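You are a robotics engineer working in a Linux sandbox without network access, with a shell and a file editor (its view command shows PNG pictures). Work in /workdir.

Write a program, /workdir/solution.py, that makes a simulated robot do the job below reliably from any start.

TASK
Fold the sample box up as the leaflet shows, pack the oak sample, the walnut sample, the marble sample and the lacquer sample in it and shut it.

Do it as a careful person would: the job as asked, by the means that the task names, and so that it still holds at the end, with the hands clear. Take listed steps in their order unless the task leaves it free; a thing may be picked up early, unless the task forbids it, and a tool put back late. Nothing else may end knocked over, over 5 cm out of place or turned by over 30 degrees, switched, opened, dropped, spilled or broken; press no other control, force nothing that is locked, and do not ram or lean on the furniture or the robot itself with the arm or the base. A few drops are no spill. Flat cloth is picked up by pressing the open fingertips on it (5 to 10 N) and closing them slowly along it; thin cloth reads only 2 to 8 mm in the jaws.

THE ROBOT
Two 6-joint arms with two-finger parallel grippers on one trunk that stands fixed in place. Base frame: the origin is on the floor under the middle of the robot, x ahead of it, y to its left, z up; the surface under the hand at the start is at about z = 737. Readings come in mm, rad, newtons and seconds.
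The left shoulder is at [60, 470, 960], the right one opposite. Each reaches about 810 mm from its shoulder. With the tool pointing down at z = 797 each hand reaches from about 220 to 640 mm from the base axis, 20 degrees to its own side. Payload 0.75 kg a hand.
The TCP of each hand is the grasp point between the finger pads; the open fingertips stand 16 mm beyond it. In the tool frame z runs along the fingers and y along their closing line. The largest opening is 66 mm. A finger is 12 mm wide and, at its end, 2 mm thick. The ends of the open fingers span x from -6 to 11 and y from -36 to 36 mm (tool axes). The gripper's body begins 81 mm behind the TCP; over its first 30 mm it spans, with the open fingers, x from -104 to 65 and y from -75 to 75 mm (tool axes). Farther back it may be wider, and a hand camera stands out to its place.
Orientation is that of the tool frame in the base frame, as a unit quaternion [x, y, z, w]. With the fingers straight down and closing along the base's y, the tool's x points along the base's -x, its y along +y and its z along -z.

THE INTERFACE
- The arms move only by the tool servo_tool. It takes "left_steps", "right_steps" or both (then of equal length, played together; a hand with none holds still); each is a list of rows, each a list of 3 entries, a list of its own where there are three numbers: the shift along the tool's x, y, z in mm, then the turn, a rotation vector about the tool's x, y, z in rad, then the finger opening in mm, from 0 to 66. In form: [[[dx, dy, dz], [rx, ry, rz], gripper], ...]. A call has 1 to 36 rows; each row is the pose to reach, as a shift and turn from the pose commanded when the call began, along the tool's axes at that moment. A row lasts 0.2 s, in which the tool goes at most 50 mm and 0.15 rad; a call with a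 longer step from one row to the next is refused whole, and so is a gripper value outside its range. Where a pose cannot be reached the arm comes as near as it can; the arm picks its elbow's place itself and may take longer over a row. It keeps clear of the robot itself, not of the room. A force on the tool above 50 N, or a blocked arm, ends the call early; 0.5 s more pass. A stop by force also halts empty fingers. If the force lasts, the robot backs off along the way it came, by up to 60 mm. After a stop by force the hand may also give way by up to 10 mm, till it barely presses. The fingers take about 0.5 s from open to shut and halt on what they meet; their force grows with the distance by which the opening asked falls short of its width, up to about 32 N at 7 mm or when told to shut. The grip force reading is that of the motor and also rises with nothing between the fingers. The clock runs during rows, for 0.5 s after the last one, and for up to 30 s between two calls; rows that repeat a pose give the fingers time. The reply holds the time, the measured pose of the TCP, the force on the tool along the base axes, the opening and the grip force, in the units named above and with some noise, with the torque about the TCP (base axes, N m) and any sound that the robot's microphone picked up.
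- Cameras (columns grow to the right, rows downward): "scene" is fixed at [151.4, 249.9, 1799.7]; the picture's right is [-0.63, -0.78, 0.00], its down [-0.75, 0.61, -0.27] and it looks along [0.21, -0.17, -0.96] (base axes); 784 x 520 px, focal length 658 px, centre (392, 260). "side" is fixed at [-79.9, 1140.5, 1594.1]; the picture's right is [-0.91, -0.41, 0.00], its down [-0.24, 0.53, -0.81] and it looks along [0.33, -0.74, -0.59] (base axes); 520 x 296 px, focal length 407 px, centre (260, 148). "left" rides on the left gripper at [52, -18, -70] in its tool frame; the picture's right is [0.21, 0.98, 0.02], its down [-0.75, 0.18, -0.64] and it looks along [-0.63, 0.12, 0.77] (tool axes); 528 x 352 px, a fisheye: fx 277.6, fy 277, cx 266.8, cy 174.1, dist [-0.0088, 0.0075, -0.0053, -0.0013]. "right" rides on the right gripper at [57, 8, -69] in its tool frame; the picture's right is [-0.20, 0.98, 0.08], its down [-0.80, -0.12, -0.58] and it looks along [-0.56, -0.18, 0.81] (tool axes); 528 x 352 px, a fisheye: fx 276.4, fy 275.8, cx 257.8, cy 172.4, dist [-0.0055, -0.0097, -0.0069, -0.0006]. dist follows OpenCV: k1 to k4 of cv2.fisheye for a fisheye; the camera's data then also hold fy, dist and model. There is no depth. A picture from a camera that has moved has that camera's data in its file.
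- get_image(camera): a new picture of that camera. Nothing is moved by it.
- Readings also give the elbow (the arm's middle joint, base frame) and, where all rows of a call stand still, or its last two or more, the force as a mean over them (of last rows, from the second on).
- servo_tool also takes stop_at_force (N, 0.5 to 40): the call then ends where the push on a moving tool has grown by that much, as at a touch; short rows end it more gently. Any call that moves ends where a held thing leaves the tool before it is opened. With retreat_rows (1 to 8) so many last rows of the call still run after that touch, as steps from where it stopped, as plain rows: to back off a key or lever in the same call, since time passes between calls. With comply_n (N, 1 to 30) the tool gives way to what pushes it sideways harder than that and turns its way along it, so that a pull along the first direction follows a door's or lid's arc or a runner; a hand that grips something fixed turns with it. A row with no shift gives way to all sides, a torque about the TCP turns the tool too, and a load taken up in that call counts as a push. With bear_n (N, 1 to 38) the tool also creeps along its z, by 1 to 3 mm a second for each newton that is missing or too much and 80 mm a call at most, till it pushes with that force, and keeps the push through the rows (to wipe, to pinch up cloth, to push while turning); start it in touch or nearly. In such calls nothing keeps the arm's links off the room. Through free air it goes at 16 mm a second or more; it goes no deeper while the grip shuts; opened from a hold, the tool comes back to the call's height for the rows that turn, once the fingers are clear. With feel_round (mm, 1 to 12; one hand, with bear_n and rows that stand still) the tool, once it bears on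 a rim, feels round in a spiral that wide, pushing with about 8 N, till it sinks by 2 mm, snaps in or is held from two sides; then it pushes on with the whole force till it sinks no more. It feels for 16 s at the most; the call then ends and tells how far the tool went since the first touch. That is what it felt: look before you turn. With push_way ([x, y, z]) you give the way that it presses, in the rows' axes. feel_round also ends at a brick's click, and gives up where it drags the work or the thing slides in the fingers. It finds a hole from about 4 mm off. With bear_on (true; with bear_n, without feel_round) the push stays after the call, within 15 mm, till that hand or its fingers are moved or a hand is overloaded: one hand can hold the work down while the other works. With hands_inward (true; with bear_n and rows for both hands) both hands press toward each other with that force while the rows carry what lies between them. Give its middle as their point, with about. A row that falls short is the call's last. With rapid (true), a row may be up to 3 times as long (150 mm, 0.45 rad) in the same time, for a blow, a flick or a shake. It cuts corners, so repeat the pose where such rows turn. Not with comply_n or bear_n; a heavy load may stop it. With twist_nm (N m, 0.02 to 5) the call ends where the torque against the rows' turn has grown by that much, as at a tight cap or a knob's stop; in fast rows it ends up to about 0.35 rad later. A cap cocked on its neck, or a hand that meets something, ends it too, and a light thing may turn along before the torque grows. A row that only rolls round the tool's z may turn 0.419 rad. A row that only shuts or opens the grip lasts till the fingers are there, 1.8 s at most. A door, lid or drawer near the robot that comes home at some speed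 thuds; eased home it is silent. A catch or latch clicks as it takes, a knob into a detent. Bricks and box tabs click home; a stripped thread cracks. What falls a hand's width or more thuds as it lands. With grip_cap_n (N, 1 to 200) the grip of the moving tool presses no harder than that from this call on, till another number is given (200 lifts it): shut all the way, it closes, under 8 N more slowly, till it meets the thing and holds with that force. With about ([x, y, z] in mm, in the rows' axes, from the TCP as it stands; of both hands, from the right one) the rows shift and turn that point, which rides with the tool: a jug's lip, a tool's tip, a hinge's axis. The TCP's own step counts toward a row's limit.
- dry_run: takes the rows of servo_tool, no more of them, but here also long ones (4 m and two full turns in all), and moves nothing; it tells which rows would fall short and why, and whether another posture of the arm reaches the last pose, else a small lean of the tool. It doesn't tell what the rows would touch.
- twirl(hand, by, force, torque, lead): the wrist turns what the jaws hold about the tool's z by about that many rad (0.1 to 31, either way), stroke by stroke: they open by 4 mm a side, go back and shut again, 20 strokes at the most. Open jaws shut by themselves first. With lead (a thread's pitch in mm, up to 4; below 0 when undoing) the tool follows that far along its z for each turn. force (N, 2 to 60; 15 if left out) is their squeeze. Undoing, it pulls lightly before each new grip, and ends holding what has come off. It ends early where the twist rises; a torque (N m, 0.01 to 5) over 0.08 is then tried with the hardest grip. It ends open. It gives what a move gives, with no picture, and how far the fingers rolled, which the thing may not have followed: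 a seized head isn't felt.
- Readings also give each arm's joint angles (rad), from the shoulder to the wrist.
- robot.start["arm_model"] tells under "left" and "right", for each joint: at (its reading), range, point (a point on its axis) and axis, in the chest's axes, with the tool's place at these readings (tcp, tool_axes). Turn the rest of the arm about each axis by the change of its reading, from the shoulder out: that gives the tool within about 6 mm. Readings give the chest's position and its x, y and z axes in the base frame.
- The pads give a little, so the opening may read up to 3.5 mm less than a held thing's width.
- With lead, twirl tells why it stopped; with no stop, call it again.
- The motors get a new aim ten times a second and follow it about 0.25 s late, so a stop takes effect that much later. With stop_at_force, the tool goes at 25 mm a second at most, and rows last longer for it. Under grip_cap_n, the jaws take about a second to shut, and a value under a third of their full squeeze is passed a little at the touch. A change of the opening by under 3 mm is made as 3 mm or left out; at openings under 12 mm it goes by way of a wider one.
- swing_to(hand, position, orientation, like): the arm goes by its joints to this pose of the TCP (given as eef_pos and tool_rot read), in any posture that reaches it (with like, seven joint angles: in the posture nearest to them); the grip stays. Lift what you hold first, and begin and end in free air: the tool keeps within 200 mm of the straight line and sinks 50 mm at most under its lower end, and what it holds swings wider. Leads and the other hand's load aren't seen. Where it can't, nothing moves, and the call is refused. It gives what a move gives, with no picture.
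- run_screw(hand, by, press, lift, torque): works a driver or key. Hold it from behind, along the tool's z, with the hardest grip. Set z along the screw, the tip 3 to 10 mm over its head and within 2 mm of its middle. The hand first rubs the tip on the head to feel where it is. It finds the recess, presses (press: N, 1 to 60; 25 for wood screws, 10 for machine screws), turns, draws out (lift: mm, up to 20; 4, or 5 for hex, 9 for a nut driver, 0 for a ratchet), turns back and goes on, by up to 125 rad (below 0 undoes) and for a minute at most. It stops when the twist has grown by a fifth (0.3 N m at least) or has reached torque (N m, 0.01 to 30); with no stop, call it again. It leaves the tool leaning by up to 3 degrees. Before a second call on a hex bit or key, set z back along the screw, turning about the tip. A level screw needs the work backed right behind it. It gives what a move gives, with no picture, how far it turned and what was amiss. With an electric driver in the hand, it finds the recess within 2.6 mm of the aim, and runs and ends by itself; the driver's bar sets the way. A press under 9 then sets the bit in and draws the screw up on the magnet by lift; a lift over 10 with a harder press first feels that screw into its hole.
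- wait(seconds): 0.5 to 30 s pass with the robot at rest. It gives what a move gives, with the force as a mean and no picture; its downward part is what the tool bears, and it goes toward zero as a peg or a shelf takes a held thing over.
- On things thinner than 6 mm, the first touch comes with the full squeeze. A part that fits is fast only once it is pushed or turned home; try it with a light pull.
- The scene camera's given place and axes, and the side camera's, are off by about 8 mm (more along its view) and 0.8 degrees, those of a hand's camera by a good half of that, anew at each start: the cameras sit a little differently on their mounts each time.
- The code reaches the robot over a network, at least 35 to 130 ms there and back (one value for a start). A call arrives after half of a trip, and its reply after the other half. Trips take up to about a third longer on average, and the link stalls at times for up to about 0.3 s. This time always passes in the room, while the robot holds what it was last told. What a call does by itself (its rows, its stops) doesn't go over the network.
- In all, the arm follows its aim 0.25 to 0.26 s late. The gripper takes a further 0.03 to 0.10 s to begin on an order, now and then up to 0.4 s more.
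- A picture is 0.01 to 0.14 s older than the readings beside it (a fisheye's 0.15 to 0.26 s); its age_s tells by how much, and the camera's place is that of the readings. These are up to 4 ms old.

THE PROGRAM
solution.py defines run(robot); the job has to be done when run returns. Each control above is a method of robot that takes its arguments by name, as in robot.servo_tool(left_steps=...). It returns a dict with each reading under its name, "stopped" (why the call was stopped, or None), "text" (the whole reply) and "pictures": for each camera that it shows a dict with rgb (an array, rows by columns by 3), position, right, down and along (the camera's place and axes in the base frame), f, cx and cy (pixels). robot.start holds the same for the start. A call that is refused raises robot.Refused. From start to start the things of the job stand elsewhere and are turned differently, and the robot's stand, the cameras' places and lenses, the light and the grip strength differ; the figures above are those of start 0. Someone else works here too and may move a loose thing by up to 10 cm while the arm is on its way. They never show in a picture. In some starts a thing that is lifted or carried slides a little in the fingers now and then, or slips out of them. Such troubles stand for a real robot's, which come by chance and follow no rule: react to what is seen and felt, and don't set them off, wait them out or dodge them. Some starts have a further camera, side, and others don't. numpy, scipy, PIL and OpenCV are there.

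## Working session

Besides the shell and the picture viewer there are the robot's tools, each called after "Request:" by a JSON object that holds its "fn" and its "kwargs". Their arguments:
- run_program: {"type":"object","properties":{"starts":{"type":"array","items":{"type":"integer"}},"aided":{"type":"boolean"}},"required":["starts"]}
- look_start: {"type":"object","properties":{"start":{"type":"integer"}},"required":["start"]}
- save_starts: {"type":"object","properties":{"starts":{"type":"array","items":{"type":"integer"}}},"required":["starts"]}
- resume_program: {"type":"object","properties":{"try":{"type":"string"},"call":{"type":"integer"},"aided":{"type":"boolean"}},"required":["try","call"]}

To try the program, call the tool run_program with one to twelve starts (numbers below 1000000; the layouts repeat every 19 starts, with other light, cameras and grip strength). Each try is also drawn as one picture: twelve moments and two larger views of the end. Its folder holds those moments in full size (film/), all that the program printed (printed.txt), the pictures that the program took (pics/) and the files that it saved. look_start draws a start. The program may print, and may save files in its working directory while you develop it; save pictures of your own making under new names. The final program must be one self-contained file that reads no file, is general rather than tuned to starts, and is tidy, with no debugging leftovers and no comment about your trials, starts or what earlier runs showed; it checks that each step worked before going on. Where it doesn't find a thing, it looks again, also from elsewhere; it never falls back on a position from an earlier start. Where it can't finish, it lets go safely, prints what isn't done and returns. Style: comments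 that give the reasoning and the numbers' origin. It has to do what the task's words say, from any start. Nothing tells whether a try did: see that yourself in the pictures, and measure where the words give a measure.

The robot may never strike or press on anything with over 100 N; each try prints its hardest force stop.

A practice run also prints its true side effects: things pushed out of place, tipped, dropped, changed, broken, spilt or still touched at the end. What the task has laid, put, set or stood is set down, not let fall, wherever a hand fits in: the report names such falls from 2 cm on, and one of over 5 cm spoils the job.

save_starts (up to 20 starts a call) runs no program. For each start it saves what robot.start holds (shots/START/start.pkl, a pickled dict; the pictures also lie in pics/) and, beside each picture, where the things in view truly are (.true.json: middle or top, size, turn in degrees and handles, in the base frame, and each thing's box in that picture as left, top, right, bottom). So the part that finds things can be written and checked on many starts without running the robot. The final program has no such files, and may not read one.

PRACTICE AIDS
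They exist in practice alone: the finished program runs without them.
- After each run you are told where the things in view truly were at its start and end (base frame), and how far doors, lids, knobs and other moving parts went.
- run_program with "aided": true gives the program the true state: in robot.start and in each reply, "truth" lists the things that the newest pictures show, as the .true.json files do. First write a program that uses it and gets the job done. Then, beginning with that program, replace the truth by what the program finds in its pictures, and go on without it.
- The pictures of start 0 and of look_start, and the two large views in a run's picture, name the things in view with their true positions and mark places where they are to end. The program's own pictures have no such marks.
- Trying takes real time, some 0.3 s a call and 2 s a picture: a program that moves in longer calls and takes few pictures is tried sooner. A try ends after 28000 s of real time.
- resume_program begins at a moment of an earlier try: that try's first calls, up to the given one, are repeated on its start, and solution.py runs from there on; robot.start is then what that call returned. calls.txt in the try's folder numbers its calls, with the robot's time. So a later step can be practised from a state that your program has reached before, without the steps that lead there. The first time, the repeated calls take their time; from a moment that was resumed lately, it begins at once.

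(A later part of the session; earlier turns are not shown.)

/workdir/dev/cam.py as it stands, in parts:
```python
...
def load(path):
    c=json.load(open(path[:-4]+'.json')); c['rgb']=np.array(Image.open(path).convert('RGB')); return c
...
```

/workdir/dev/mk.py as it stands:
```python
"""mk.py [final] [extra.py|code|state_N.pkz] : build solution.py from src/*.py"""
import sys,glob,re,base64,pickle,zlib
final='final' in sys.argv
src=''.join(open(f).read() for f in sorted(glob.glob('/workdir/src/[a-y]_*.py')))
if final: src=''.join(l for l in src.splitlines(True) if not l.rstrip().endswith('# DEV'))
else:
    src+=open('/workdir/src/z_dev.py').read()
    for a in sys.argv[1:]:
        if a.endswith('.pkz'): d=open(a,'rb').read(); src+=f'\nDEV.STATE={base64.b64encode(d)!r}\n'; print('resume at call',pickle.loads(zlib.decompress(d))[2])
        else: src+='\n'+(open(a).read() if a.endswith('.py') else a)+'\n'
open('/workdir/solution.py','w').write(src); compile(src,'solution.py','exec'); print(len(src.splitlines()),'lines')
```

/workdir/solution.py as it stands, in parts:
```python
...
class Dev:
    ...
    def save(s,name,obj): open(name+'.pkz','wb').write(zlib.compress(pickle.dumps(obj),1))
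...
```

```bash
cd /workdir && cut -c1-160 runs/135_start2000/log.txt | head -64
```

```text
#717 ===== 14 far t=0
#722   sample lacquer [ 613.5 -148.5] moved 2 0.97 err [-0.5  0.5] 0
#722 plan carry the lacquer sample right (36, 0, 1, 0) 8 8
#725   sample lacquer [ 609. -150.] moved 5 0.96 err [-5. -1.] 0
#728   down lag 0,3,3 push 0,0,-7 w65.9 F18 err 2,4,0,0 WT=90 IW=89 FL=65 RS=90 LS=90 RBE=93 RW=91 LW=92
#730   gripped lag 0,2,1 push 0,0,0 w43.6 F12 err 2,4,0,0 
#734   put lag 1,-1,2 push 0,0,0 w43.6 F18 err 2,4,0,0 BW=35
#736   sample lacquer [ 667.2 -125.8] moved 0 0.97 err [-5.8 -1.8] 1
#736 to 698 True
#738   sample lacquer [ 671.7 -124.3] moved 5 0.97 err [-1.3 -0.3] 1
#738 plan carry the lacquer sample right (43, 0, 1, 0) 0 0
#741   sample lacquer [ 674.7 -124.3] moved 3 0.9 err [ 1.7 -0.3] -3
#744   down lag 1,0,3 push 0,0,-7 w65.9 F20 err 2,4,0,0 
#746   gripped lag -1,0,-1 push 0,0,0 w43.9 F13 err 2,4,0,0 
#750   put lag 1,-1,2 push 0,0,0 w43.9 F20 err 2,4,0,0 
#752   sample lacquer [ 690.5 -122.3] moved 0 0.97 err [-0.5  1.7] -2
#752 to 720 True
#754   sample lacquer [ 689.  -123.8] moved 2 0.97 err [-2.   0.2] -1
#754 plan carry the lacquer sample right (50, -10, 1, 0) 3 3
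#759   sample lacquer [ 690.5 -123.8] moved 2 0.9 err [-0.5  0.2] 3
#759 SETBACK no hand reaches to take the lacquer sample
#771   look 0.99 [398. -21.] 8 err -1,2,0,0 LBE=92
#774   sample lacquer [ 690.5 -123.8] moved 0 0.96 err [-0.5  0.2] -1
#774 plan carry the lacquer sample right (43, 0, 1, 0) 4 4
#778   sample lacquer [ 689.  -125.3] moved 2 0.95 err [-2.  -1.3] -1
#781   down lag 1,-1,4 push 0,0,-7 w65.9 F25 err -1,2,0,0 
#783   gripped lag -1,-2,-2 push 0,0,0 w43.6 F3 err -1,2,0,0 
#787   put lag 1,-1,2 push 0,0,0 w43.6 F16 err -1,2,0,0 
#789   sample lacquer [ 675.3 -140.5] moved 0 0.96 err [-3.7 -0.5] -1
#789 to 698 True
#791   sample lacquer [ 676.8 -140.5] moved 2 0.97 err [-2.2 -0.5] 1
#791 plan carry the lacquer sample right (43, 0, 1, 0) 0 0
#794   sample lacquer [ 678.3 -139. ] moved 2 0.92 err [-0.7  1. ] 1
#798   down lag 1,0,4 push 0,0,-7 w65.5 F18 err -1,2,0,0 
#800   gripped lag -1,-1,-1 push 0,0,0 w43.6 F19 err -1,2,0,0 
#804   put lag 0,2,3 push 0,0,0 w43.6 F17 err -1,2,0,0 
#806   sample lacquer [ 698.6 -137.4] moved 0 0.97 err [-1.4 -2.4] 0
#806 to 720 True
#808   sample lacquer [ 698.6 -135.9] moved 2 0.97 err [-1.4 -0.9] -2
#808 plan carry the lacquer sample right (50, -10, 1, 0) 6 6
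#812   sample lacquer [ 700.1 -137.4] moved 2 0.76 err [ 0.1 -2.4] -2
#815   down lag 1,-1,3 push 0,0,-7 w65.2 F20 err -1,2,0,0 
#817   gripped lag -1,-3,-1 push 0,0,0 w45.4 F8 err -1,2,0,0 
#821   put lag 1,0,3 push 0,0,0 w45.4 F15 err -1,2,0,0 
#823   sample lacquer [ 715.7 -135.6] moved 0 0.97 err [-2.3 -1.6] -3
#823 to 736 True
#825   sample lacquer [ 717.2 -134.1] moved 2 0.93 err [-0.8 -0.1] 0
#825 plan carry the lacquer sample right (50, 0, 1, 0) 5 5
#828   sample lacquer [ 720.2 -135.6] moved 3 0.77 err [ 2.2 -1.6] -4
#832   down lag 1,-1,4 push 0,0,-7 w65.5 F23 err -1,2,0,0 
#834   gripped lag 0,0,0 push 0,0,0 w43.6 F16 err -1,2,0,0 
#838   put lag 1,0,3 push 0,0,0 w43.6 F15 err -1,2,0,0 
#840   sample lacquer [ 726.9 -137.9] moved 0 0.93 err [-1.1 -1.9] -1
#840 to 745 True
#840 ===== 15 pack t=1803
#842   sample lacquer [ 726.9 -136.4] moved 2 0.81 err [-1.1 -0.4] -1
#842 plan carry the lacquer sample right (50, 10, 1, 0) 1 1
#845   sample lacquer [ 725.4 -139.4] moved 3 0.75 err [-2.6 -3.4] -5
#849   down lag 1,0,4 push 0,0,-7 w65.2 F26 err -1,2,0,0 
#851   gripped lag -1,-1,-1 push 0,0,0 w45.0 F10 err -1,2,0,0 
#855   put lag 1,0,2 push 0,0,0 w45.0 F10 err -1,2,0,0 
#857   sample lacquer [ 510. -150.] moved 0 0.81 err [-2.  0.] -1
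#859   sample lacquer [ 510. -150.] moved 0 0.96 err [-2.  0.] 2
#859 plan carry the lacquer sample right (12, 0, 1, 0) 9 9
```

```bash
cd /workdir && python3 dev/mk.py "DEV.patience=16"
```

```text
2742 lines
```

Request:
{"fn": "run_program", "kwargs": {"starts": [2010,2011,2012,2013,2014,2015,2016,2019,2024,2026], "aided": true}}

```text
start 2010: the program ran to its end; ended at 1783 s after 796 calls; force stops 0; side effects: none; picture: runs/136_start2010/film.png
truly, at the start (base frame, mm): sample box middle [472.0, 234.0, 736.0], turned 2.0 degrees; oak sample middle [567.0, -73.0, 744.0], turned 161.0 degrees; sample box inside top [472.0, 236.0, 737.0], turned 2.0 degrees; walnut sample middle [350.0, -78.0, 744.0], turned -57.0 degrees; marble sample middle [543.0, -199.0, 744.0], turned 155.0 degrees; lacquer sample middle [465.0, -111.0, 744.0], turned -110.0 degrees; sample box left front ear middle [362.0, 117.0, 736.0], turned to -0.0 degrees (shut 90.0, open 0.0); sample box left side middle [357.0, 229.0, 736.0], turned to 0.0 degrees (shut 90.0, open 0.0); sample box wall top middle [478.0, 96.0, 736.0], turned to -0.0 degrees (shut 90.0, open 0.0); sample box front wall middle [477.0, 123.0, 736.0], turned to -0.0 degrees (shut 90.0, open 0.0); sample box inner wall middle [479.0, 69.0, 736.0], turned to 0.0 degrees (shut 90.0, open 0.0); sample box left back ear middle [352.0, 339.0, 736.0], turned to 0.0 degrees (shut 90.0, open 0.0)
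truly, at the end (base frame, mm): sample box middle [397.0, -25.0, 736.0], turned 0.0 degrees; oak sample middle [433.0, 15.0, 747.0], turned -178.0 degrees; sample box inside top [397.0, -23.0, 737.0], turned 0.0 degrees; walnut sample middle [364.0, 19.0, 747.0], turned 0.0 degrees; marble sample middle [367.0, -52.0, 747.0], turned 179.0 degrees; lacquer sample middle [432.0, -55.0, 747.0], turned 0.0 degrees; sample box wall top middle [397.0, -108.0, 784.0], turned to 92.0 degrees (shut 90.0, open 0.0); sample box left front ear middle [335.0, -108.0, 760.0], turned to 89.6 degrees (shut 90.0, open 0.0); sample box front wall middle [397.0, -111.0, 760.0], turned to 89.4 degrees (shut 90.0, open 0.0); sample box inner wall middle [397.0, -104.0, 760.0], turned to 87.1 degrees (shut 90.0, open 0.0); sample box lid flap middle [397.0, -100.0, 764.0], turned to 86.8 degrees (shut 90.0, open 0.0); sample box right front ear middle [460.0, -108.0, 760.0], turned to 89.6 degrees (shut 90.0, open 0.0); sample box left back ear middle [333.0, 59.0, 760.0], turned to 89.4 degrees (shut 90.0, open 0.0); sample box back wall middle [397.0, 63.0, 760.0], turned to 87.4 degrees (shut 90.0, open 0.0); sample box left side middle [306.0, -25.0, 760.0], turned to 89.6 degrees (shut 90.0, open 0.0); sample box left lid wing middle [311.0, -21.0, 765.0], turned to 92.6 degrees (shut 90.0, open 0.0)
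truly, parts that move: sample box left front ear turns from 90 (shut) to 0 (open) degrees: -0 at the start, -0.2 to 143.4 on the way, 89.6 at the end; sample box left side turns from 90 (shut) to 0 (open) degrees: 0 at the start, 0 to 134 on the way, 89.6 at the end; sample box wall top turns from 90 (shut) to 0 (open) degrees: -0 at the start, -0 to 94.2 on the way, 92 at the end; sample box front wall turns from 90 (shut) to 0 (open) degrees: -0 at the start, -0.1 to 90.6 on the way, 89.4 at the end; sample box inner wall turns from 90 (shut) to 0 (open) degrees: 0 at the start, -0.3 to 107.1 on the way, 87.1 at the end; sample box left back ear turns from 90 (shut) to 0 (open) degrees: 0 at the start, 0 to 152.7 on the way, 89.4 at the end; sample box left lid wing turns from 90 (shut) to 0 (open) degrees: 0 at the start, 0 to 155.8 on the way, 92.6 at the end; sample box back wall turns from 90 (shut) to 0 (open) degrees: -0 at the start, -1.5 to 90.6 on the way, 87.4 at the end

start 2011: the program ran to its end; ended at 1966 s after 860 calls; force stops 0; side effects: none; picture: runs/136_start2011/film.png
truly, at the start (base frame, mm): sample box middle [477.0, 244.0, 733.0], turned -3.0 degrees; oak sample middle [411.0, -27.0, 740.0], turned -142.0 degrees; sample box inside top [477.0, 245.0, 734.0], turned -3.0 degrees; walnut sample middle [282.0, -92.0, 740.0], turned 72.0 degrees; marble sample middle [298.0, 6.0, 740.0], turned -16.0 degrees; lacquer sample middle [535.0, -5.0, 740.0], turned 61.0 degrees; sample box left side middle [361.0, 249.0, 733.0], turned to 0.0 degrees (shut 90.0, open 0.0); sample box left front ear middle [356.0, 137.0, 733.0], turned to -0.0 degrees (shut 90.0, open 0.0); sample box front wall middle [472.0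, 133.0, 733.0], turned to -0.0 degrees (shut 90.0, open 0.0); sample box wall top middle [471.0, 106.0, 733.0], turned to -0.0 degrees (shut 90.0, open 0.0); sample box left back ear middle [367.0, 359.0, 733.0], turned to 0.0 degrees (shut 90.0, open 0.0); sample box inner wall middle [469.0, 79.0, 733.0], turned to 0.0 degrees (shut 90.0, open 0.0); sample box back wall middle [482.0, 354.0, 733.0], turned to -0.0 degrees (shut 90.0, open 0.0); sample box right side middle [592.0, 239.0, 733.0], turned to 0.0 degrees (shut 90.0, open 0.0); sample box right front ear middle [587.0, 126.0, 733.0], turned to -0.0 degrees (shut 90.0, open 0.0); sample box left lid wing middle [381.0, 468.0, 733.0], turned to 0.0 degrees (shut 90.0, open 0.0)
truly, at the end (base frame, mm): sample box middle [398.0, -29.0, 733.0], turned 1.0 degrees; oak sample middle [431.0, 9.0, 743.0], turned -180.0 degrees; sample box inside top [398.0, -27.0, 734.0], turned 1.0 degrees; walnut sample middle [366.0, 11.0, 743.0], turned -179.0 degrees; marble sample middle [366.0, -58.0, 743.0], turned 3.0 degrees; lacquer sample middle [431.0, -58.0, 743.0], turned 0.0 degrees; sample box left front ear middle [337.0, -113.0, 757.0], turned to 89.6 degrees (shut 90.0, open 0.0); sample box wall top middle [399.0, -112.0, 781.0], turned to 90.1 degrees (shut 90.0, open 0.0); sample box front wall middle [399.0, -116.0, 757.0], turned to 89.4 degrees (shut 90.0, open 0.0); sample box inner wall middle [399.0, -109.0, 757.0], turned to 89.0 degrees (shut 90.0, open 0.0); sample box lid flap middle [399.0, -104.0, 761.0], turned to 86.8 degrees (shut 90.0, open 0.0); sample box right front ear middle [462.0, -111.0, 757.0], turned to 89.6 degrees (shut 90.0, open 0.0); sample box left back ear middle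 [332.0, 54.0, 757.0], turned to 89.4 degrees (shut 90.0, open 0.0); sample box back wall middle [397.0, 59.0, 757.0], turned to 87.3 degrees (shut 90.0, open 0.0); sample box left side middle [307.0, -30.0, 757.0], turned to 89.6 degrees (shut 90.0, open 0.0); sample box left lid wing middle [312.0, -26.0, 762.0], turned to 91.6 degrees (shut 90.0, open 0.0)
truly, parts that move: sample box left side turns from 90 (shut) to 0 (open) degrees: 0 at the start, 0 to 137.1 on the way, 89.6 at the end; sample box left front ear turns from 90 (shut) to 0 (open) degrees: -0 at the start, -5.4 to 142.5 on the way, 89.6 at the end; sample box front wall turns from 90 (shut) to 0 (open) degrees: -0 at the start, -0.1 to 92.5 on the way, 89.4 at the end; sample box wall top turns from 90 (shut) to 0 (open) degrees: -0 at the start, -0 to 93.7 on the way, 90.1 at the end; sample box left back ear turns from 90 (shut) to 0 (open) degrees: 0 at the start, -5.3 to 153.5 on the way, 89.4 at the end; sample box inner wall turns from 90 (shut) to 0 (open) degrees: 0 at the start, -0.4 to 124.2 on the way, 89 at the end; sample box back wall turns from 90 (shut) to 0 (open) degrees: -0 at the start, -1.5 to 90.6 on the way, 87.3 at the end; sample box right side turns from 90 (shut) to 0 (open) degrees: 0 at the start, 0 to 135.3 on the way, 89.6 at the end

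start 2012: the program ran to its end; ended at 1771 s after 740 calls; force stops 0; side effects: none; picture: runs/136_start2012/film.png
truly, at the start (base frame, mm): sample box middle [377.0, 114.0, 732.0], turned 15.0 degrees; oak sample middle [571.0, -119.0, 740.0], turned 102.0 degrees; sample box inside top [377.0, 116.0, 734.0], turned 15.0 degrees; walnut sample middle [369.0, -152.0, 740.0], turned 68.0 degrees; marble sample middle [468.0, -107.0, 740.0], turned -100.0 degrees; lacquer sample middle [302.0, -263.0, 740.0], turned -154.0 degrees; sample box left side middle [266.0, 84.0, 732.0], turned to 0.0 degrees (shut 90.0, open 0.0); sample box front wall middle [406.0, 7.0, 732.0], turned to -0.0 degrees (shut 90.0, open 0.0); sample box left front ear middle [295.0, -24.0, 732.0], turned to -0.0 degrees (shut 90.0, open 0.0); sample box back wall middle [349.0, 221.0, 732.0], turned to -0.0 degrees (shut 90.0, open 0.0); sample box wall top middle [413.0, -19.0, 732.0], turned to -0.0 degrees (shut 90.0, open 0.0); sample box left back ear middle [237.0, 191.0, 732.0], turned to 0.0 degrees (shut 90.0, open 0.0); sample box right side middle [489.0, 144.0, 732.0], turned to 0.0 degrees (shut 90.0, open 0.0); sample box inner wall middle [420.0, -45.0, 732.0], turned to 0.0 degrees (shut 90.0, open 0.0); sample box right front ear middle [518.0, 36.0, 732.0], turned to -0.0 degrees (shut 90.0, open 0.0); sample box right back ear middle [460.0, 251.0, 732.0], turned to 0.0 degrees (shut 90.0, open 0.0)
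truly, at the end (base frame, mm): sample box middle [400.0, -30.0, 732.0], turned 2.0 degrees; oak sample middle [432.0, 13.0, 743.0], turned -176.0 degrees; sample box inside top [400.0, -28.0, 734.0], turned 2.0 degrees; walnut sample middle [366.0, 8.0, 743.0], turned -178.0 degrees; marble sample middle [434.0, -58.0, 743.0], turned 4.0 degrees; lacquer sample middle [369.0, -68.0, 743.0], turned -179.0 degrees; sample box left front ear middle [341.0, -116.0, 757.0], turned to 89.6 degrees (shut 90.0, open 0.0); sample box wall top middle [403.0, -114.0, 780.0], turned to 88.3 degrees (shut 90.0, open 0.0); sample box front wall middle [403.0, -117.0, 756.0], turned to 89.4 degrees (shut 90.0, open 0.0); sample box inner wall middle [403.0, -110.0, 757.0], turned to 90.8 degrees (shut 90.0, open 0.0); sample box lid flap middle [403.0, -105.0, 760.0], turned to 86.8 degrees (shut 90.0, open 0.0); sample box right front ear middle [465.0, -111.0, 757.0], turned to 89.6 degrees (shut 90.0, open 0.0); sample box left back ear middle [332.0, 51.0, 756.0], turned to 89.4 degrees (shut 90.0, open 0.0); sample box left side middle [308.0, -34.0, 756.0], turned to 89.6 degrees (shut 90.0, open 0.0); sample box back wall middle [397.0, 57.0, 756.0], turned to 87.4 degrees (shut 90.0, open 0.0); sample box left lid wing middle [313.0, -29.0, 761.0], turned to 91.7 degrees (shut 90.0, open 0.0)
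truly, parts that move: sample box left side turns from 90 (shut) to 0 (open) degrees: 0 at the start, 0 to 137.2 on the way, 89.6 at the end; sample box front wall turns from 90 (shut) to 0 (open) degrees: -0 at the start, -0.1 to 90.8 on the way, 89.4 at the end; sample box left front ear turns from 90 (shut) to 0 (open) degrees: -0 at the start, -5.6 to 142.7 on the way, 89.6 at the end; sample box back wall turns from 90 (shut) to 0 (open) degrees: -0 at the start, -1.8 to 90.6 on the way, 87.4 at the end; sample box wall top turns from 90 (shut) to 0 (open) degrees: -0 at the start, -0 to 93.9 on the way, 88.3 at the end; sample box left back ear turns from 90 (shut) to 0 (open) degrees: 0 at the start, -5.5 to 155 on the way, 89.4 at the end; sample box right side turns from 90 (shut) to 0 (open) degrees: 0 at the start, 0 to 134.2 on the way, 89.6 at the end; sample box inner wall turns from 90 (shut) to 0 (open) degrees: 0 at the start, -0.4 to 124.7 on the way, 90.8 at the end

start 2013: the program ran to its end; ended at 1771 s after 749 calls; force stops 0; side effects: none; picture: runs/136_start2013/film.png
truly, at the start (base frame, mm): sample box middle [333.0, 52.0, 734.0], turned -7.0 degrees; oak sample middle [384.0, -182.0, 743.0], turned -89.0 degrees; sample box inside top [333.0, 54.0, 736.0], turned -7.0 degrees; walnut sample middle [506.0, -234.0, 743.0], turned 175.0 degrees; marble sample middle [266.0, -312.0, 743.0], turned -133.0 degrees; lacquer sample middle [491.0, -394.0, 743.0], turned -43.0 degrees; sample box left side middle [218.0, 66.0, 734.0], turned to 0.0 degrees (shut 90.0, open 0.0); sample box front wall middle [320.0, -58.0, 734.0], turned to -0.0 degrees (shut 90.0, open 0.0); sample box left front ear middle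 [205.0, -46.0, 734.0], turned to -0.0 degrees (shut 90.0, open 0.0); sample box wall top middle [317.0, -85.0, 734.0], turned to -0.0 degrees (shut 90.0, open 0.0); sample box back wall middle [346.0, 162.0, 734.0], turned to -0.0 degrees (shut 90.0, open 0.0); sample box inner wall middle [314.0, -112.0, 734.0], turned to 0.0 degrees (shut 90.0, open 0.0); sample box left back ear middle [231.0, 175.0, 734.0], turned to 0.0 degrees (shut 90.0, open 0.0); sample box right side middle [448.0, 39.0, 734.0], turned to 0.0 degrees (shut 90.0, open 0.0); sample box right front ear middle [435.0, -73.0, 734.0], turned to -0.0 degrees (shut 90.0, open 0.0); sample box right back ear middle [461.0, 148.0, 734.0], turned to 0.0 degrees (shut 90.0, open 0.0)
truly, at the end (base frame, mm): sample box middle [404.0, -30.0, 734.0], turned 0.0 degrees; oak sample middle [441.0, 11.0, 746.0], turned 0.0 degrees; sample box inside top [404.0, -28.0, 736.0], turned 0.0 degrees; walnut sample middle [372.0, 13.0, 746.0], turned 179.0 degrees; marble sample middle [375.0, -54.0, 746.0], turned 179.0 degrees; lacquer sample middle [442.0, -61.0, 746.0], turned 0.0 degrees; sample box left front ear middle [341.0, -113.0, 759.0], turned to 89.6 degrees (shut 90.0, open 0.0); sample box wall top middle [404.0, -114.0, 783.0], turned to 89.0 degrees (shut 90.0, open 0.0); sample box front wall middle [404.0, -117.0, 759.0], turned to 89.4 degrees (shut 90.0, open 0.0); sample box inner wall middle [404.0, -110.0, 759.0], turned to 90.1 degrees (shut 90.0, open 0.0); sample box lid flap middle [404.0, -105.0, 763.0], turned to 86.9 degrees (shut 90.0, open 0.0); sample box right front ear middle [466.0, -114.0, 759.0], turned to 89.6 degrees (shut 90.0, open 0.0); sample box left back ear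 middle [340.0, 54.0, 759.0], turned to 89.4 degrees (shut 90.0, open 0.0); sample box back wall middle [405.0, 58.0, 759.0], turned to 87.4 degrees (shut 90.0, open 0.0); sample box left side middle [313.0, -30.0, 759.0], turned to 89.6 degrees (shut 90.0, open 0.0); sample box left lid wing middle [318.0, -26.0, 764.0], turned to 92.2 degrees (shut 90.0, open 0.0)
truly, parts that move: sample box left side turns from 90 (shut) to 0 (open) degrees: 0 at the start, 0 to 135.8 on the way, 89.6 at the end; sample box front wall turns from 90 (shut) to 0 (open) degrees: -0 at the start, -0.1 to 90.6 on the way, 89.4 at the end; sample box left front ear turns from 90 (shut) to 0 (open) degrees: -0 at the start, -2.7 to 143 on the way, 89.6 at the end; sample box wall top turns from 90 (shut) to 0 (open) degrees: -0 at the start, -0 to 94 on the way, 89 at the end; sample box back wall turns from 90 (shut) to 0 (open) degrees: -0 at the start, -2.9 to 90.6 on the way, 87.4 at the end; sample box inner wall turns from 90 (shut) to 0 (open) degrees: 0 at the start, -0.3 to 123.2 on the way, 90.1 at the end; sample box left back ear turns from 90 (shut) to 0 (open) degrees: 0 at the start, -2.7 to 154.2 on the way, 89.4 at the end; sample box right side turns from 90 (shut) to 0 (open) degrees: 0 at the start, 0 to 134.6 on the way, 89.6 at the end

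start 2014: the program ran to its end; ended at 1870 s after 813 calls; force stops 0; side effects: none; picture: runs/136_start2014/film.png
truly, at the start (base frame, mm): sample box middle [489.0, 228.0, 738.0], turned 12.0 degrees; oak sample middle [308.0, -141.0, 746.0], turned -9.0 degrees; sample box inside top [489.0, 229.0, 740.0], turned 12.0 degrees; walnut sample middle [508.0, -53.0, 746.0], turned 55.0 degrees; marble sample middle [348.0, -17.0, 746.0], turned -122.0 degrees; lacquer sample middle [447.0, -187.0, 746.0], turned -153.0 degrees; sample box left front ear middle [400.0, 93.0, 738.0], turned to -0.0 degrees (shut 90.0, open 0.0); sample box inner wall middle [523.0, 66.0, 738.0], turned to 0.0 degrees (shut 90.0, open 0.0); sample box wall top middle [518.0, 93.0, 738.0], turned to -0.0 degrees (shut 90.0, open 0.0); sample box left side middle [376.0, 203.0, 738.0], turned to 0.0 degrees (shut 90.0, open 0.0); sample box front wall middle [512.0, 119.0, 738.0], turned to -0.0 degrees (shut 90.0, open 0.0); sample box left back ear middle [353.0, 311.0, 738.0], turned to 0.0 degrees (shut 90.0, open 0.0); sample box right front ear middle [625.0, 142.0, 738.0], turned to -0.0 degrees (shut 90.0, open 0.0); sample box back wall middle [466.0, 336.0, 738.0], turned to -0.0 degrees (shut 90.0, open 0.0)
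truly, at the end (base frame, mm): sample box middle [401.0, -19.0, 738.0], turned 2.0 degrees; oak sample middle [429.0, 14.0, 749.0], turned 0.0 degrees; sample box inside top [401.0, -17.0, 740.0], turned 2.0 degrees; walnut sample middle [363.0, 11.0, 749.0], turned -179.0 degrees; marble sample middle [427.0, -55.0, 749.0], turned 0.0 degrees; lacquer sample middle [360.0, -60.0, 749.0], turned -1.0 degrees; sample box left front ear middle [340.0, -104.0, 763.0], turned to 89.6 degrees (shut 90.0, open 0.0); sample box wall top middle [403.0, -102.0, 787.0], turned to 88.9 degrees (shut 90.0, open 0.0); sample box front wall middle [403.0, -106.0, 763.0], turned to 89.4 degrees (shut 90.0, open 0.0); sample box inner wall middle [403.0, -99.0, 763.0], turned to 90.3 degrees (shut 90.0, open 0.0); sample box lid flap middle [403.0, -94.0, 767.0], turned to 87.0 degrees (shut 90.0, open 0.0); sample box left back ear middle [334.0, 63.0, 763.0], turned to 89.4 degrees (shut 90.0, open 0.0); sample box right front ear middle [464.0, -101.0, 762.0], turned to 89.6 degrees (shut 90.0, open 0.0); sample box back wall middle [398.0, 69.0, 763.0], turned to 87.4 degrees (shut 90.0, open 0.0); sample box left side middle [309.0, -21.0, 763.0], turned to 89.2 degrees (shut 90.0, open 0.0); sample box left lid wing middle [314.0, -17.0, 768.0], turned to 92.3 degrees (shut 90.0, open 0.0)
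truly, parts that move: sample box left front ear turns from 90 (shut) to 0 (open) degrees: -0 at the start, -0.7 to 142 on the way, 89.6 at the end; sample box inner wall turns from 90 (shut) to 0 (open) degrees: 0 at the start, -0.3 to 124.6 on the way, 90.3 at the end; sample box wall top turns from 90 (shut) to 0 (open) degrees: -0 at the start, -0 to 94 on the way, 88.9 at the end; sample box left side turns from 90 (shut) to 0 (open) degrees: 0 at the start, 0 to 134.2 on the way, 89.2 at the end; sample box front wall turns from 90 (shut) to 0 (open) degrees: -0 at the start, -0.1 to 90.6 on the way, 89.4 at the end; sample box left back ear turns from 90 (shut) to 0 (open) degrees: 0 at the start, -0.2 to 155.2 on the way, 89.4 at the end; sample box right front ear turns from 90 (shut) to 0 (open) degrees: -0 at the start, -0 to 147.3 on the way, 89.6 at the end; sample box back wall turns from 90 (shut) to 0 (open) degrees: -0 at the start, -2.5 to 90.6 on the way, 87.4 at the end

start 2015: the program ran to its end; ended at 1708 s after 734 calls; force stops 0; side effects: none; picture: runs/136_start2015/film.png
truly, at the start (base frame, mm): sample box middle [373.0, 128.0, 738.0], turned -12.0 degrees; oak sample middle [449.0, -283.0, 745.0], turned 145.0 degrees; sample box inside top [373.0, 130.0, 740.0], turned -12.0 degrees; walnut sample middle [561.0, -149.0, 745.0], turned -105.0 degrees; marble sample middle [254.0, -151.0, 745.0], turned -112.0 degrees; lacquer sample middle [224.0, -258.0, 745.0], turned 69.0 degrees; sample box front wall middle [350.0, 20.0, 738.0], turned to -0.0 degrees (shut 90.0, open 0.0); sample box wall top middle [345.0, -7.0, 738.0], turned to -0.0 degrees (shut 90.0, open 0.0); sample box inner wall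 middle [339.0, -33.0, 738.0], turned to 0.0 degrees (shut 90.0, open 0.0); sample box left front ear middle [237.0, 42.0, 738.0], turned to -0.0 degrees (shut 90.0, open 0.0); sample box left side middle [260.0, 152.0, 738.0], turned to 0.0 degrees (shut 90.0, open 0.0); sample box right front ear middle [463.0, -5.0, 738.0], turned to -0.0 degrees (shut 90.0, open 0.0); sample box right side middle [486.0, 105.0, 738.0], turned to 0.0 degrees (shut 90.0, open 0.0); sample box back wall middle [395.0, 237.0, 738.0], turned to -0.0 degrees (shut 90.0, open 0.0); sample box left back ear middle [282.0, 260.0, 738.0], turned to 0.0 degrees (shut 90.0, open 0.0); sample box right back ear middle [508.0, 213.0, 738.0], turned to 0.0 degrees (shut 90.0, open 0.0)
truly, at the end (base frame, mm): sample box middle [402.0, -31.0, 738.0], turned 2.0 degrees; oak sample middle [435.0, 18.0, 748.0], turned -179.0 degrees; sample box inside top [402.0, -29.0, 740.0], turned 2.0 degrees; walnut sample middle [367.0, 7.0, 748.0], turned 2.0 degrees; marble sample middle [437.0, -52.0, 748.0], turned 2.0 degrees; lacquer sample middle [370.0, -63.0, 748.0], turned 3.0 degrees; sample box left front ear middle [342.0, -116.0, 762.0], turned to 89.6 degrees (shut 90.0, open 0.0); sample box wall top middle [405.0, -114.0, 786.0], turned to 88.7 degrees (shut 90.0, open 0.0); sample box front wall middle [405.0, -118.0, 762.0], turned to 89.4 degrees (shut 90.0, open 0.0); sample box inner wall middle [405.0, -111.0, 763.0], turned to 90.5 degrees (shut 90.0, open 0.0); sample box lid flap middle [404.0, -106.0, 766.0], turned to 86.9 degrees (shut 90.0, open 0.0); sample box right front ear middle [466.0, -113.0, 762.0], turned to 89.6 degrees (shut 90.0, open 0.0); sample box left back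 ear middle [335.0, 51.0, 762.0], turned to 89.4 degrees (shut 90.0, open 0.0); sample box back wall middle [400.0, 57.0, 762.0], turned to 87.4 degrees (shut 90.0, open 0.0); sample box left side middle [311.0, -33.0, 762.0], turned to 89.5 degrees (shut 90.0, open 0.0); sample box left lid wing middle [316.0, -29.0, 768.0], turned to 92.6 degrees (shut 90.0, open 0.0)
truly, parts that move: sample box front wall turns from 90 (shut) to 0 (open) degrees: -0 at the start, -0.1 to 90.6 on the way, 89.4 at the end; sample box wall top turns from 90 (shut) to 0 (open) degrees: -0 at the start, -0 to 93.9 on the way, 88.7 at the end; sample box inner wall turns from 90 (shut) to 0 (open) degrees: 0 at the start, -0.3 to 124.7 on the way, 90.5 at the end; sample box left front ear turns from 90 (shut) to 0 (open) degrees: -0 at the start, -4.9 to 142.9 on the way, 89.6 at the end; sample box left side turns from 90 (shut) to 0 (open) degrees: 0 at the start, 0 to 136.8 on the way, 89.5 at the end; sample box right front ear turns from 90 (shut) to 0 (open) degrees: -0 at the start, -0.3 to 146.7 on the way, 89.6 at the end; sample box right side turns from 90 (shut) to 0 (open) degrees: 0 at the start, 0 to 134.3 on the way, 91.3 at the end; sample box back wall turns from 90 (shut) to 0 (open) degrees: -0 at the start, -2.1 to 90.5 on the way, 87.4 at the end

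start 2016: the program ran to its end; ended at 1761 s after 739 calls; force stops 0; side effects: none; picture: runs/136_start2016/film.png
truly, at the start (base frame, mm): sample box middle [481.0, 190.0, 733.0], turned 13.0 degrees; oak sample middle [457.0, -168.0, 740.0], turned -19.0 degrees; sample box inside top [480.0, 191.0, 734.0], turned 13.0 degrees; walnut sample middle [305.0, -159.0, 740.0], turned 94.0 degrees; marble sample middle [531.0, -239.0, 740.0], turned -91.0 degrees; lacquer sample middle [364.0, -62.0, 740.0], turned -152.0 degrees; sample box left side middle [368.0, 164.0, 733.0], turned to 0.0 degrees (shut 90.0, open 0.0); sample box left front ear middle [392.0, 55.0, 733.0], turned to -0.0 degrees (shut 90.0, open 0.0); sample box left back ear middle [344.0, 272.0, 733.0], turned to 0.0 degrees (shut 90.0, open 0.0); sample box front wall middle [505.0, 81.0, 733.0], turned to -0.0 degrees (shut 90.0, open 0.0); sample box wall top middle [511.0, 55.0, 733.0], turned to -0.0 degrees (shut 90.0, open 0.0); sample box back wall middle [457.0, 298.0, 733.0], turned to -0.0 degrees (shut 90.0, open 0.0); sample box inner wall middle [517.0, 29.0, 733.0], turned to 0.0 degrees (shut 90.0, open 0.0); sample box left lid wing middle [330.0, 381.0, 733.0], turned to 0.0 degrees (shut 90.0, open 0.0); sample box right side middle [594.0, 215.0, 733.0], turned to 0.0 degrees (shut 90.0, open 0.0); sample box lid middle [434.0, 401.0, 733.0], turned to 0.0 degrees (shut 90.0, open 0.0)
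truly, at the end (base frame, mm): sample box middle [406.0, -30.0, 733.0], turned -1.0 degrees; oak sample middle [439.0, 12.0, 743.0], turned -2.0 degrees; sample box inside top [406.0, -28.0, 734.0], turned -1.0 degrees; walnut sample middle [372.0, 12.0, 743.0], turned 179.0 degrees; marble sample middle [437.0, -62.0, 743.0], turned 180.0 degrees; lacquer sample middle [371.0, -59.0, 743.0], turned -2.0 degrees; sample box left front ear middle [343.0, -113.0, 757.0], turned to 89.6 degrees (shut 90.0, open 0.0); sample box wall top middle [405.0, -113.0, 781.0], turned to 90.1 degrees (shut 90.0, open 0.0); sample box front wall middle [405.0, -117.0, 757.0], turned to 89.4 degrees (shut 90.0, open 0.0); sample box inner wall middle [405.0, -110.0, 757.0], turned to 89.1 degrees (shut 90.0, open 0.0); sample box lid flap middle [405.0, -105.0, 761.0], turned to 87.0 degrees (shut 90.0, open 0.0); sample box right front ear middle [468.0, -114.0, 757.0], turned to 89.6 degrees (shut 90.0, open 0.0); sample box left back ear middle [342.0, 54.0, 757.0], turned to 89.4 degrees (shut 90.0, open 0.0); sample box back wall middle [407.0, 58.0, 757.0], turned to 87.3 degrees (shut 90.0, open 0.0); sample box left side middle [315.0, -29.0, 757.0], turned to 89.6 degrees (shut 90.0, open 0.0); sample box left lid wing middle [320.0, -25.0, 762.0], turned to 92.3 degrees (shut 90.0, open 0.0)
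truly, parts that move: sample box left side turns from 90 (shut) to 0 (open) degrees: 0 at the start, 0 to 136.1 on the way, 89.6 at the end; sample box left front ear turns from 90 (shut) to 0 (open) degrees: -0 at the start, -3.3 to 146.3 on the way, 89.6 at the end; sample box left back ear turns from 90 (shut) to 0 (open) degrees: 0 at the start, -3.3 to 154 on the way, 89.4 at the end; sample box front wall turns from 90 (shut) to 0 (open) degrees: -0 at the start, -0.1 to 90.6 on the way, 89.4 at the end; sample box wall top turns from 90 (shut) to 0 (open) degrees: -0 at the start, -0 to 94 on the way, 90.1 at the end; sample box back wall turns from 90 (shut) to 0 (open) degrees: -0 at the start, -2.8 to 90.6 on the way, 87.3 at the end; sample box inner wall turns from 90 (shut) to 0 (open) degrees: 0 at the start, -0.4 to 120.5 on the way, 89.1 at the end; sample box left lid wing turns from 90 (shut) to 0 (open) degrees: 0 at the start, 0 to 155.7 on the way, 92.3 at the end

start 2019: the program ran to its end; ended at 2035 s after 892 calls; force stops 0; side effects: none; picture: runs/136_start2019/film.png
truly, at the start (base frame, mm): sample box middle [304.0, 249.0, 746.0], turned 48.0 degrees; oak sample middle [579.0, 3.0, 753.0], turned 156.0 degrees; sample box inside top [303.0, 250.0, 748.0], turned 48.0 degrees; walnut sample middle [547.0, -100.0, 753.0], turned -81.0 degrees; marble sample middle [604.0, 117.0, 753.0], turned -145.0 degrees; lacquer sample middle [442.0, -23.0, 753.0], turned 88.0 degrees; sample box right front ear middle [465.0, 261.0, 746.0], turned to -0.0 degrees (shut 90.0, open 0.0); sample box right side middle [381.0, 336.0, 746.0], turned to 0.0 degrees (shut 90.0, open 0.0); sample box front wall middle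 [387.0, 176.0, 746.0], turned to -0.0 degrees (shut 90.0, open 0.0); sample box wall top middle [407.0, 157.0, 746.0], turned to -0.0 degrees (shut 90.0, open 0.0); sample box inner wall middle [427.0, 140.0, 746.0], turned to 0.0 degrees (shut 90.0, open 0.0); sample box left front ear middle [311.0, 88.0, 746.0], turned to -0.0 degrees (shut 90.0, open 0.0); sample box right back ear middle [298.0, 409.0, 746.0], turned to 0.0 degrees (shut 90.0, open 0.0); leaflet middle [492.0, 554.0, 877.0], turned -49.0 degrees; sample box back wall middle [221.0, 323.0, 746.0], turned to -0.0 degrees (shut 90.0, open 0.0); sample box left side middle [227.0, 163.0, 746.0], turned to 0.0 degrees (shut 90.0, open 0.0)
truly, at the end (base frame, mm): sample box middle [409.0, -8.0, 746.0], turned 9.0 degrees; oak sample middle [436.0, 41.0, 756.0], turned -171.0 degrees; sample box inside top [409.0, -6.0, 748.0], turned 9.0 degrees; walnut sample middle [370.0, 30.0, 756.0], turned 9.0 degrees; marble sample middle [450.0, -30.0, 756.0], turned -171.0 degrees; lacquer sample middle [382.0, -44.0, 756.0], turned -171.0 degrees; leaflet middle [492.0, 554.0, 877.0], turned -49.0 degrees; sample box left front ear middle [361.0, -100.0, 771.0], turned to 89.6 degrees (shut 90.0, open 0.0); sample box wall top middle [423.0, -90.0, 794.0], turned to 89.1 degrees (shut 90.0, open 0.0); sample box front wall middle [423.0, -94.0, 770.0], turned to 89.4 degrees (shut 90.0, open 0.0); sample box left back ear middle [332.0, 64.0, 770.0], turned to 89.4 degrees (shut 90.0, open 0.0); sample box back wall middle [395.0, 79.0, 770.0], turned to 87.3 degrees (shut 90.0, open 0.0); sample box inner wall middle [422.0, -86.0, 771.0], turned to 90.1 degrees (shut 90.0, open 0.0); sample box lid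 flap middle [422.0, -82.0, 774.0], turned to 86.9 degrees (shut 90.0, open 0.0); sample box right back ear middle [460.0, 85.0, 770.0], turned to 89.4 degrees (shut 90.0, open 0.0); sample box right front ear middle [484.0, -80.0, 771.0], turned to 89.6 degrees (shut 90.0, open 0.0)
truly, parts that move: sample box right front ear turns from 90 (shut) to 0 (open) degrees: -0 at the start, -1.3 to 150.9 on the way, 89.6 at the end; sample box right side turns from 90 (shut) to 0 (open) degrees: 0 at the start, 0 to 134.4 on the way, 89.6 at the end; sample box front wall turns from 90 (shut) to 0 (open) degrees: -0 at the start, -0.1 to 91.6 on the way, 89.4 at the end; sample box wall top turns from 90 (shut) to 0 (open) degrees: -0 at the start, -0 to 93.9 on the way, 89.1 at the end; sample box inner wall turns from 90 (shut) to 0 (open) degrees: 0 at the start, -0.3 to 122.2 on the way, 90.1 at the end; sample box left front ear turns from 90 (shut) to 0 (open) degrees: -0 at the start, -2.4 to 144.7 on the way, 89.6 at the end; sample box right back ear turns from 90 (shut) to 0 (open) degrees: 0 at the start, -0.4 to 155.9 on the way, 89.4 at the end; sample box back wall turns from 90 (shut) to 0 (open) degrees: -0 at the start, -1.5 to 90.6 on the way, 87.3 at the end

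start 2024: the program ran to its end; ended at 2007 s after 851 calls; force stops 0; side effects: none; picture: runs/136_start2024/film.png
truly, at the start (base frame, mm): sample box middle [321.0, 123.0, 738.0], turned 24.0 degrees; oak sample middle [632.0, -154.0, 745.0], turned 67.0 degrees; sample box inside top [321.0, 124.0, 740.0], turned 24.0 degrees; walnut sample middle [515.0, 144.0, 745.0], turned -55.0 degrees; marble sample middle [453.0, -104.0, 745.0], turned -92.0 degrees; lacquer sample middle [536.0, -8.0, 745.0], turned 119.0 degrees; sample box right side middle [427.0, 170.0, 738.0], turned to 0.0 degrees (shut 90.0, open 0.0); sample box right back ear middle [381.0, 271.0, 738.0], turned to 0.0 degrees (shut 90.0, open 0.0); sample box back wall middle [276.0, 224.0, 738.0], turned to -0.0 degrees (shut 90.0, open 0.0); sample box right front ear middle [473.0, 68.0, 738.0], turned to -0.0 degrees (shut 90.0, open 0.0); sample box front wall middle [367.0, 22.0, 738.0], turned to -0.0 degrees (shut 90.0, open 0.0); sample box wall top middle [378.0, -3.0, 738.0], turned to -0.0 degrees (shut 90.0, open 0.0); sample box right lid wing middle [327.0, 366.0, 738.0], turned to 0.0 degrees (shut 90.0, open 0.0); sample box left side middle [216.0, 75.0, 738.0], turned to 0.0 degrees (shut 90.0, open 0.0); sample box lid middle [232.0, 320.0, 738.0], turned to 0.0 degrees (shut 90.0, open 0.0); sample box left back ear middle [171.0, 176.0, 738.0], turned to 0.0 degrees (shut 90.0, open 0.0)
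truly, at the end (base frame, mm): sample box middle [403.0, -24.0, 738.0], turned 0.0 degrees; oak sample middle [436.0, 19.0, 748.0], turned 177.0 degrees; sample box inside top [403.0, -23.0, 740.0], turned 0.0 degrees; walnut sample middle [368.0, 17.0, 748.0], turned -1.0 degrees; marble sample middle [432.0, -52.0, 748.0], turned -1.0 degrees; lacquer sample middle [366.0, -53.0, 748.0], turned -179.0 degrees; leaflet middle [585.0, 408.0, 869.0], turned -50.0 degrees; sample box left front ear middle [341.0, -108.0, 762.0], turned to 89.6 degrees (shut 90.0, open 0.0); sample box wall top middle [403.0, -108.0, 786.0], turned to 88.5 degrees (shut 90.0, open 0.0); sample box front wall middle [403.0, -111.0, 762.0], turned to 89.4 degrees (shut 90.0, open 0.0); sample box inner wall middle [403.0, -104.0, 763.0], turned to 90.7 degrees (shut 90.0, open 0.0); sample box lid flap middle [403.0, -100.0, 766.0], turned to 86.9 degrees (shut 90.0, open 0.0); sample box right front ear middle [466.0, -108.0, 763.0], turned to 89.6 degrees (shut 90.0, open 0.0); sample box left back ear middle [338.0, 59.0, 762.0], turned to 89.4 degrees (shut 90.0, open 0.0); sample box back wall middle [403.0, 63.0, 762.0], turned to 87.4 degrees (shut 90.0, open 0.0); sample box left side middle [311.0, -24.0, 762.0], turned to 89.6 degrees (shut 90.0, open 0.0)
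truly, parts that move: sample box right side turns from 90 (shut) to 0 (open) degrees: 0 at the start, 0 to 134.6 on the way, 89.2 at the end; sample box right back ear turns from 90 (shut) to 0 (open) degrees: 0 at the start, -0.9 to 157 on the way, 89.4 at the end; sample box back wall turns from 90 (shut) to 0 (open) degrees: -0 at the start, -1.8 to 90.6 on the way, 87.4 at the end; sample box right front ear turns from 90 (shut) to 0 (open) degrees: -0 at the start, -0.9 to 147.2 on the way, 89.6 at the end; sample box front wall turns from 90 (shut) to 0 (open) degrees: -0 at the start, -0.9 to 90.6 on the way, 89.4 at the end; sample box wall top turns from 90 (shut) to 0 (open) degrees: -0 at the start, -0 to 93.9 on the way, 88.5 at the end; sample box right lid wing turns from 90 (shut) to 0 (open) degrees: 0 at the start, 0 to 153.9 on the way, 90.8 at the end; sample box left side turns from 90 (shut) to 0 (open) degrees: 0 at the start, 0 to 136.7 on the way, 89.6 at the end

start 2026: the program ran to its end; ended at 2191 s after 991 calls; force stops 0; side effects: none; picture: runs/136_start2026/film.png
truly, at the start (base frame, mm): sample box middle [275.0, 244.0, 739.0], turned 43.0 degrees; oak sample middle [517.0, 18.0, 746.0], turned -51.0 degrees; sample box inside top [274.0, 245.0, 740.0], turned 43.0 degrees; walnut sample middle [426.0, 23.0, 746.0], turned -90.0 degrees; marble sample middle [566.0, 128.0, 746.0], turned -27.0 degrees; lacquer sample middle [546.0, 226.0, 746.0], turned -101.0 degrees; sample box right side middle [360.0, 323.0, 739.0], turned to 0.0 degrees (shut 90.0, open 0.0); sample box right back ear middle [284.0, 403.0, 739.0], turned to 0.0 degrees (shut 90.0, open 0.0); leaflet middle [486.0, 574.0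, 870.0], turned -42.0 degrees; sample box back wall middle [200.0, 324.0, 739.0], turned to -0.0 degrees (shut 90.0, open 0.0); sample box right front ear middle [437.0, 241.0, 739.0], turned to -0.0 degrees (shut 90.0, open 0.0); sample box left front ear middle [268.0, 82.0, 739.0], turned to -0.0 degrees (shut 90.0, open 0.0); sample box right lid wing middle [202.0, 476.0, 739.0], turned to 0.0 degrees (shut 90.0, open 0.0); sample box front wall middle [351.0, 163.0, 739.0], turned to -0.0 degrees (shut 90.0, open 0.0); sample box inner wall middle [388.0, 123.0, 739.0], turned to 0.0 degrees (shut 90.0, open 0.0); sample box wall top middle [370.0, 143.0, 739.0], turned to -0.0 degrees (shut 90.0, open 0.0)
truly, at the end (base frame, mm): sample box middle [422.0, 7.0, 739.0], turned 15.0 degrees; oak sample middle [445.0, 58.0, 749.0], turned 15.0 degrees; sample box inside top [422.0, 8.0, 740.0], turned 15.0 degrees; walnut sample middle [380.0, 44.0, 749.0], turned 15.0 degrees; marble sample middle [399.0, -21.0, 749.0], turned 14.0 degrees; lacquer sample middle [466.0, -16.0, 749.0], turned -164.0 degrees; leaflet middle [486.0, 574.0, 870.0], turned -42.0 degrees; sample box left front ear middle [384.0, -90.0, 763.0], turned to 89.6 degrees (shut 90.0, open 0.0); sample box back wall middle [399.0, 91.0, 763.0], turned to 87.4 degrees (shut 90.0, open 0.0); sample box left back ear middle [338.0, 70.0, 763.0], turned to 89.4 degrees (shut 90.0, open 0.0); sample box wall top middle [444.0, -74.0, 787.0], turned to 89.8 degrees (shut 90.0, open 0.0); sample box right back ear middle [463.0, 104.0, 763.0], turned to 89.4 degrees (shut 90.0, open 0.0); sample box front wall middle [445.0, -77.0, 763.0], turned to 89.4 degrees (shut 90.0, open 0.0); sample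 box inner wall middle [443.0, -70.0, 763.0], turned to 89.3 degrees (shut 90.0, open 0.0); sample box lid flap middle [442.0, -66.0, 767.0], turned to 86.9 degrees (shut 90.0, open 0.0); sample box left side middle [334.0, -17.0, 763.0], turned to 89.6 degrees (shut 90.0, open 0.0)
truly, parts that move: sample box right side turns from 90 (shut) to 0 (open) degrees: 0 at the start, 0 to 133.7 on the way, 89.6 at the end; sample box right back ear turns from 90 (shut) to 0 (open) degrees: 0 at the start, 0 to 158.1 on the way, 89.4 at the end; sample box back wall turns from 90 (shut) to 0 (open) degrees: -0 at the start, -2.2 to 90.6 on the way, 87.4 at the end; sample box right front ear turns from 90 (shut) to 0 (open) degrees: -0 at the start, -4.3 to 153.4 on the way, 89.6 at the end; sample box left front ear turns from 90 (shut) to 0 (open) degrees: -0 at the start, -1 to 145.8 on the way, 89.6 at the end; sample box right lid wing turns from 90 (shut) to 0 (open) degrees: 0 at the start, -0.1 to 151.1 on the way, 89.7 at the end; sample box front wall turns from 90 (shut) to 0 (open) degrees: -0 at the start, -0.9 to 90.6 on the way, 89.4 at the end; sample box inner wall turns from 90 (shut) to 0 (open) degrees: 0 at the start, -2 to 108.9 on the way, 89.3 at the end
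```

```bash
cd /workdir && grep -h SETBACK runs/136_*/log.txt | cut -d' ' -f2- | sort | uniq -c | sort -rn; python3 dev/mk.py final; awk 'length>120' solution.py | wc -l; python3 -m py_compile solution.py; grep -c DEV solution.py; cp solution.py tmp/final_b.py; rm -rf tmp/src_ctx17b; cp -r src tmp/src_ctx17b
cat > /tmp/f.py <<'EOF'
import glob,json,numpy as np,cv2
from PIL import Image
ims=[]
for d in sorted(glob.glob('/workdir/shots/10*')):
    f=glob.glob(d+'/pics/*scene.true.json')[0]; T={t['name']:t for t in json.load(open(f))['things']}
    if 'leaflet' not in T: continue
    t=T['leaflet']; c=json.load(open(f.replace('.true','')))
    im=np.array(Image.open(f.replace('.true.json','.png')).convert('RGB'))
    y=np.radians(t['yaw']); u=np.array([np.cos(y),np.sin(y),0]); v=np.array([-np.sin(y)*193,np.cos(y)*193,265])/328
    a,b=np.meshgrid(np.linspace(-190,190,320),np.linspace(165,-165,280))
    P=np.array(t['centre'])+a[...,None]*u+b[...,None]*v-np.array(c['position'])
    z=P@c['along']; mx=c['cx']+c['f']*(P@c['right'])/z; my=c['cy']+c['f']*(P@c['down'])/z
    o=cv2.remap(im,np.float32(mx),np.float32(my),cv2.INTER_CUBIC)
    ims.append(((o.sum(2)>0).mean(),d[-4:],o))
ims=sorted(ims,key=lambda e:-e[0])[:8]; print([(e[1],round(e[0],2)) for e in ims]); ims=[e[2] for e in ims]; ims+=[ims[0]*0]*(-len(ims)%4)
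Image.fromarray(np.vstack([np.hstack(ims[i:i+4]) for i in range(0,len(ims),4)])).save('/workdir/tmp/s.png')
EOF
python3 /tmp/f.py
```

```text
      3 SETBACK the left side did not come up
      2 SETBACK the left arm does not reach [273. 134. 768.]
      2 SETBACK no hand reaches to fold the front wall
      1 SETBACK the walnut sample has moved
      1 SETBACK the right side did not come up
      1 SETBACK the oak sample was not gripped
      1 SETBACK the oak sample has moved
      1 SETBACK the marble sample has moved
      1 SETBACK the left arm does not reach [273. 133. 768.]
      1 SETBACK the lacquer sample has moved
      1 SETBACK something is in the right hand's way
2590 lines
0
0
[('1000', np.float64(1.0)), ('1019', np.float64(1.0)), ('1017', np.float64(0.99))]
```

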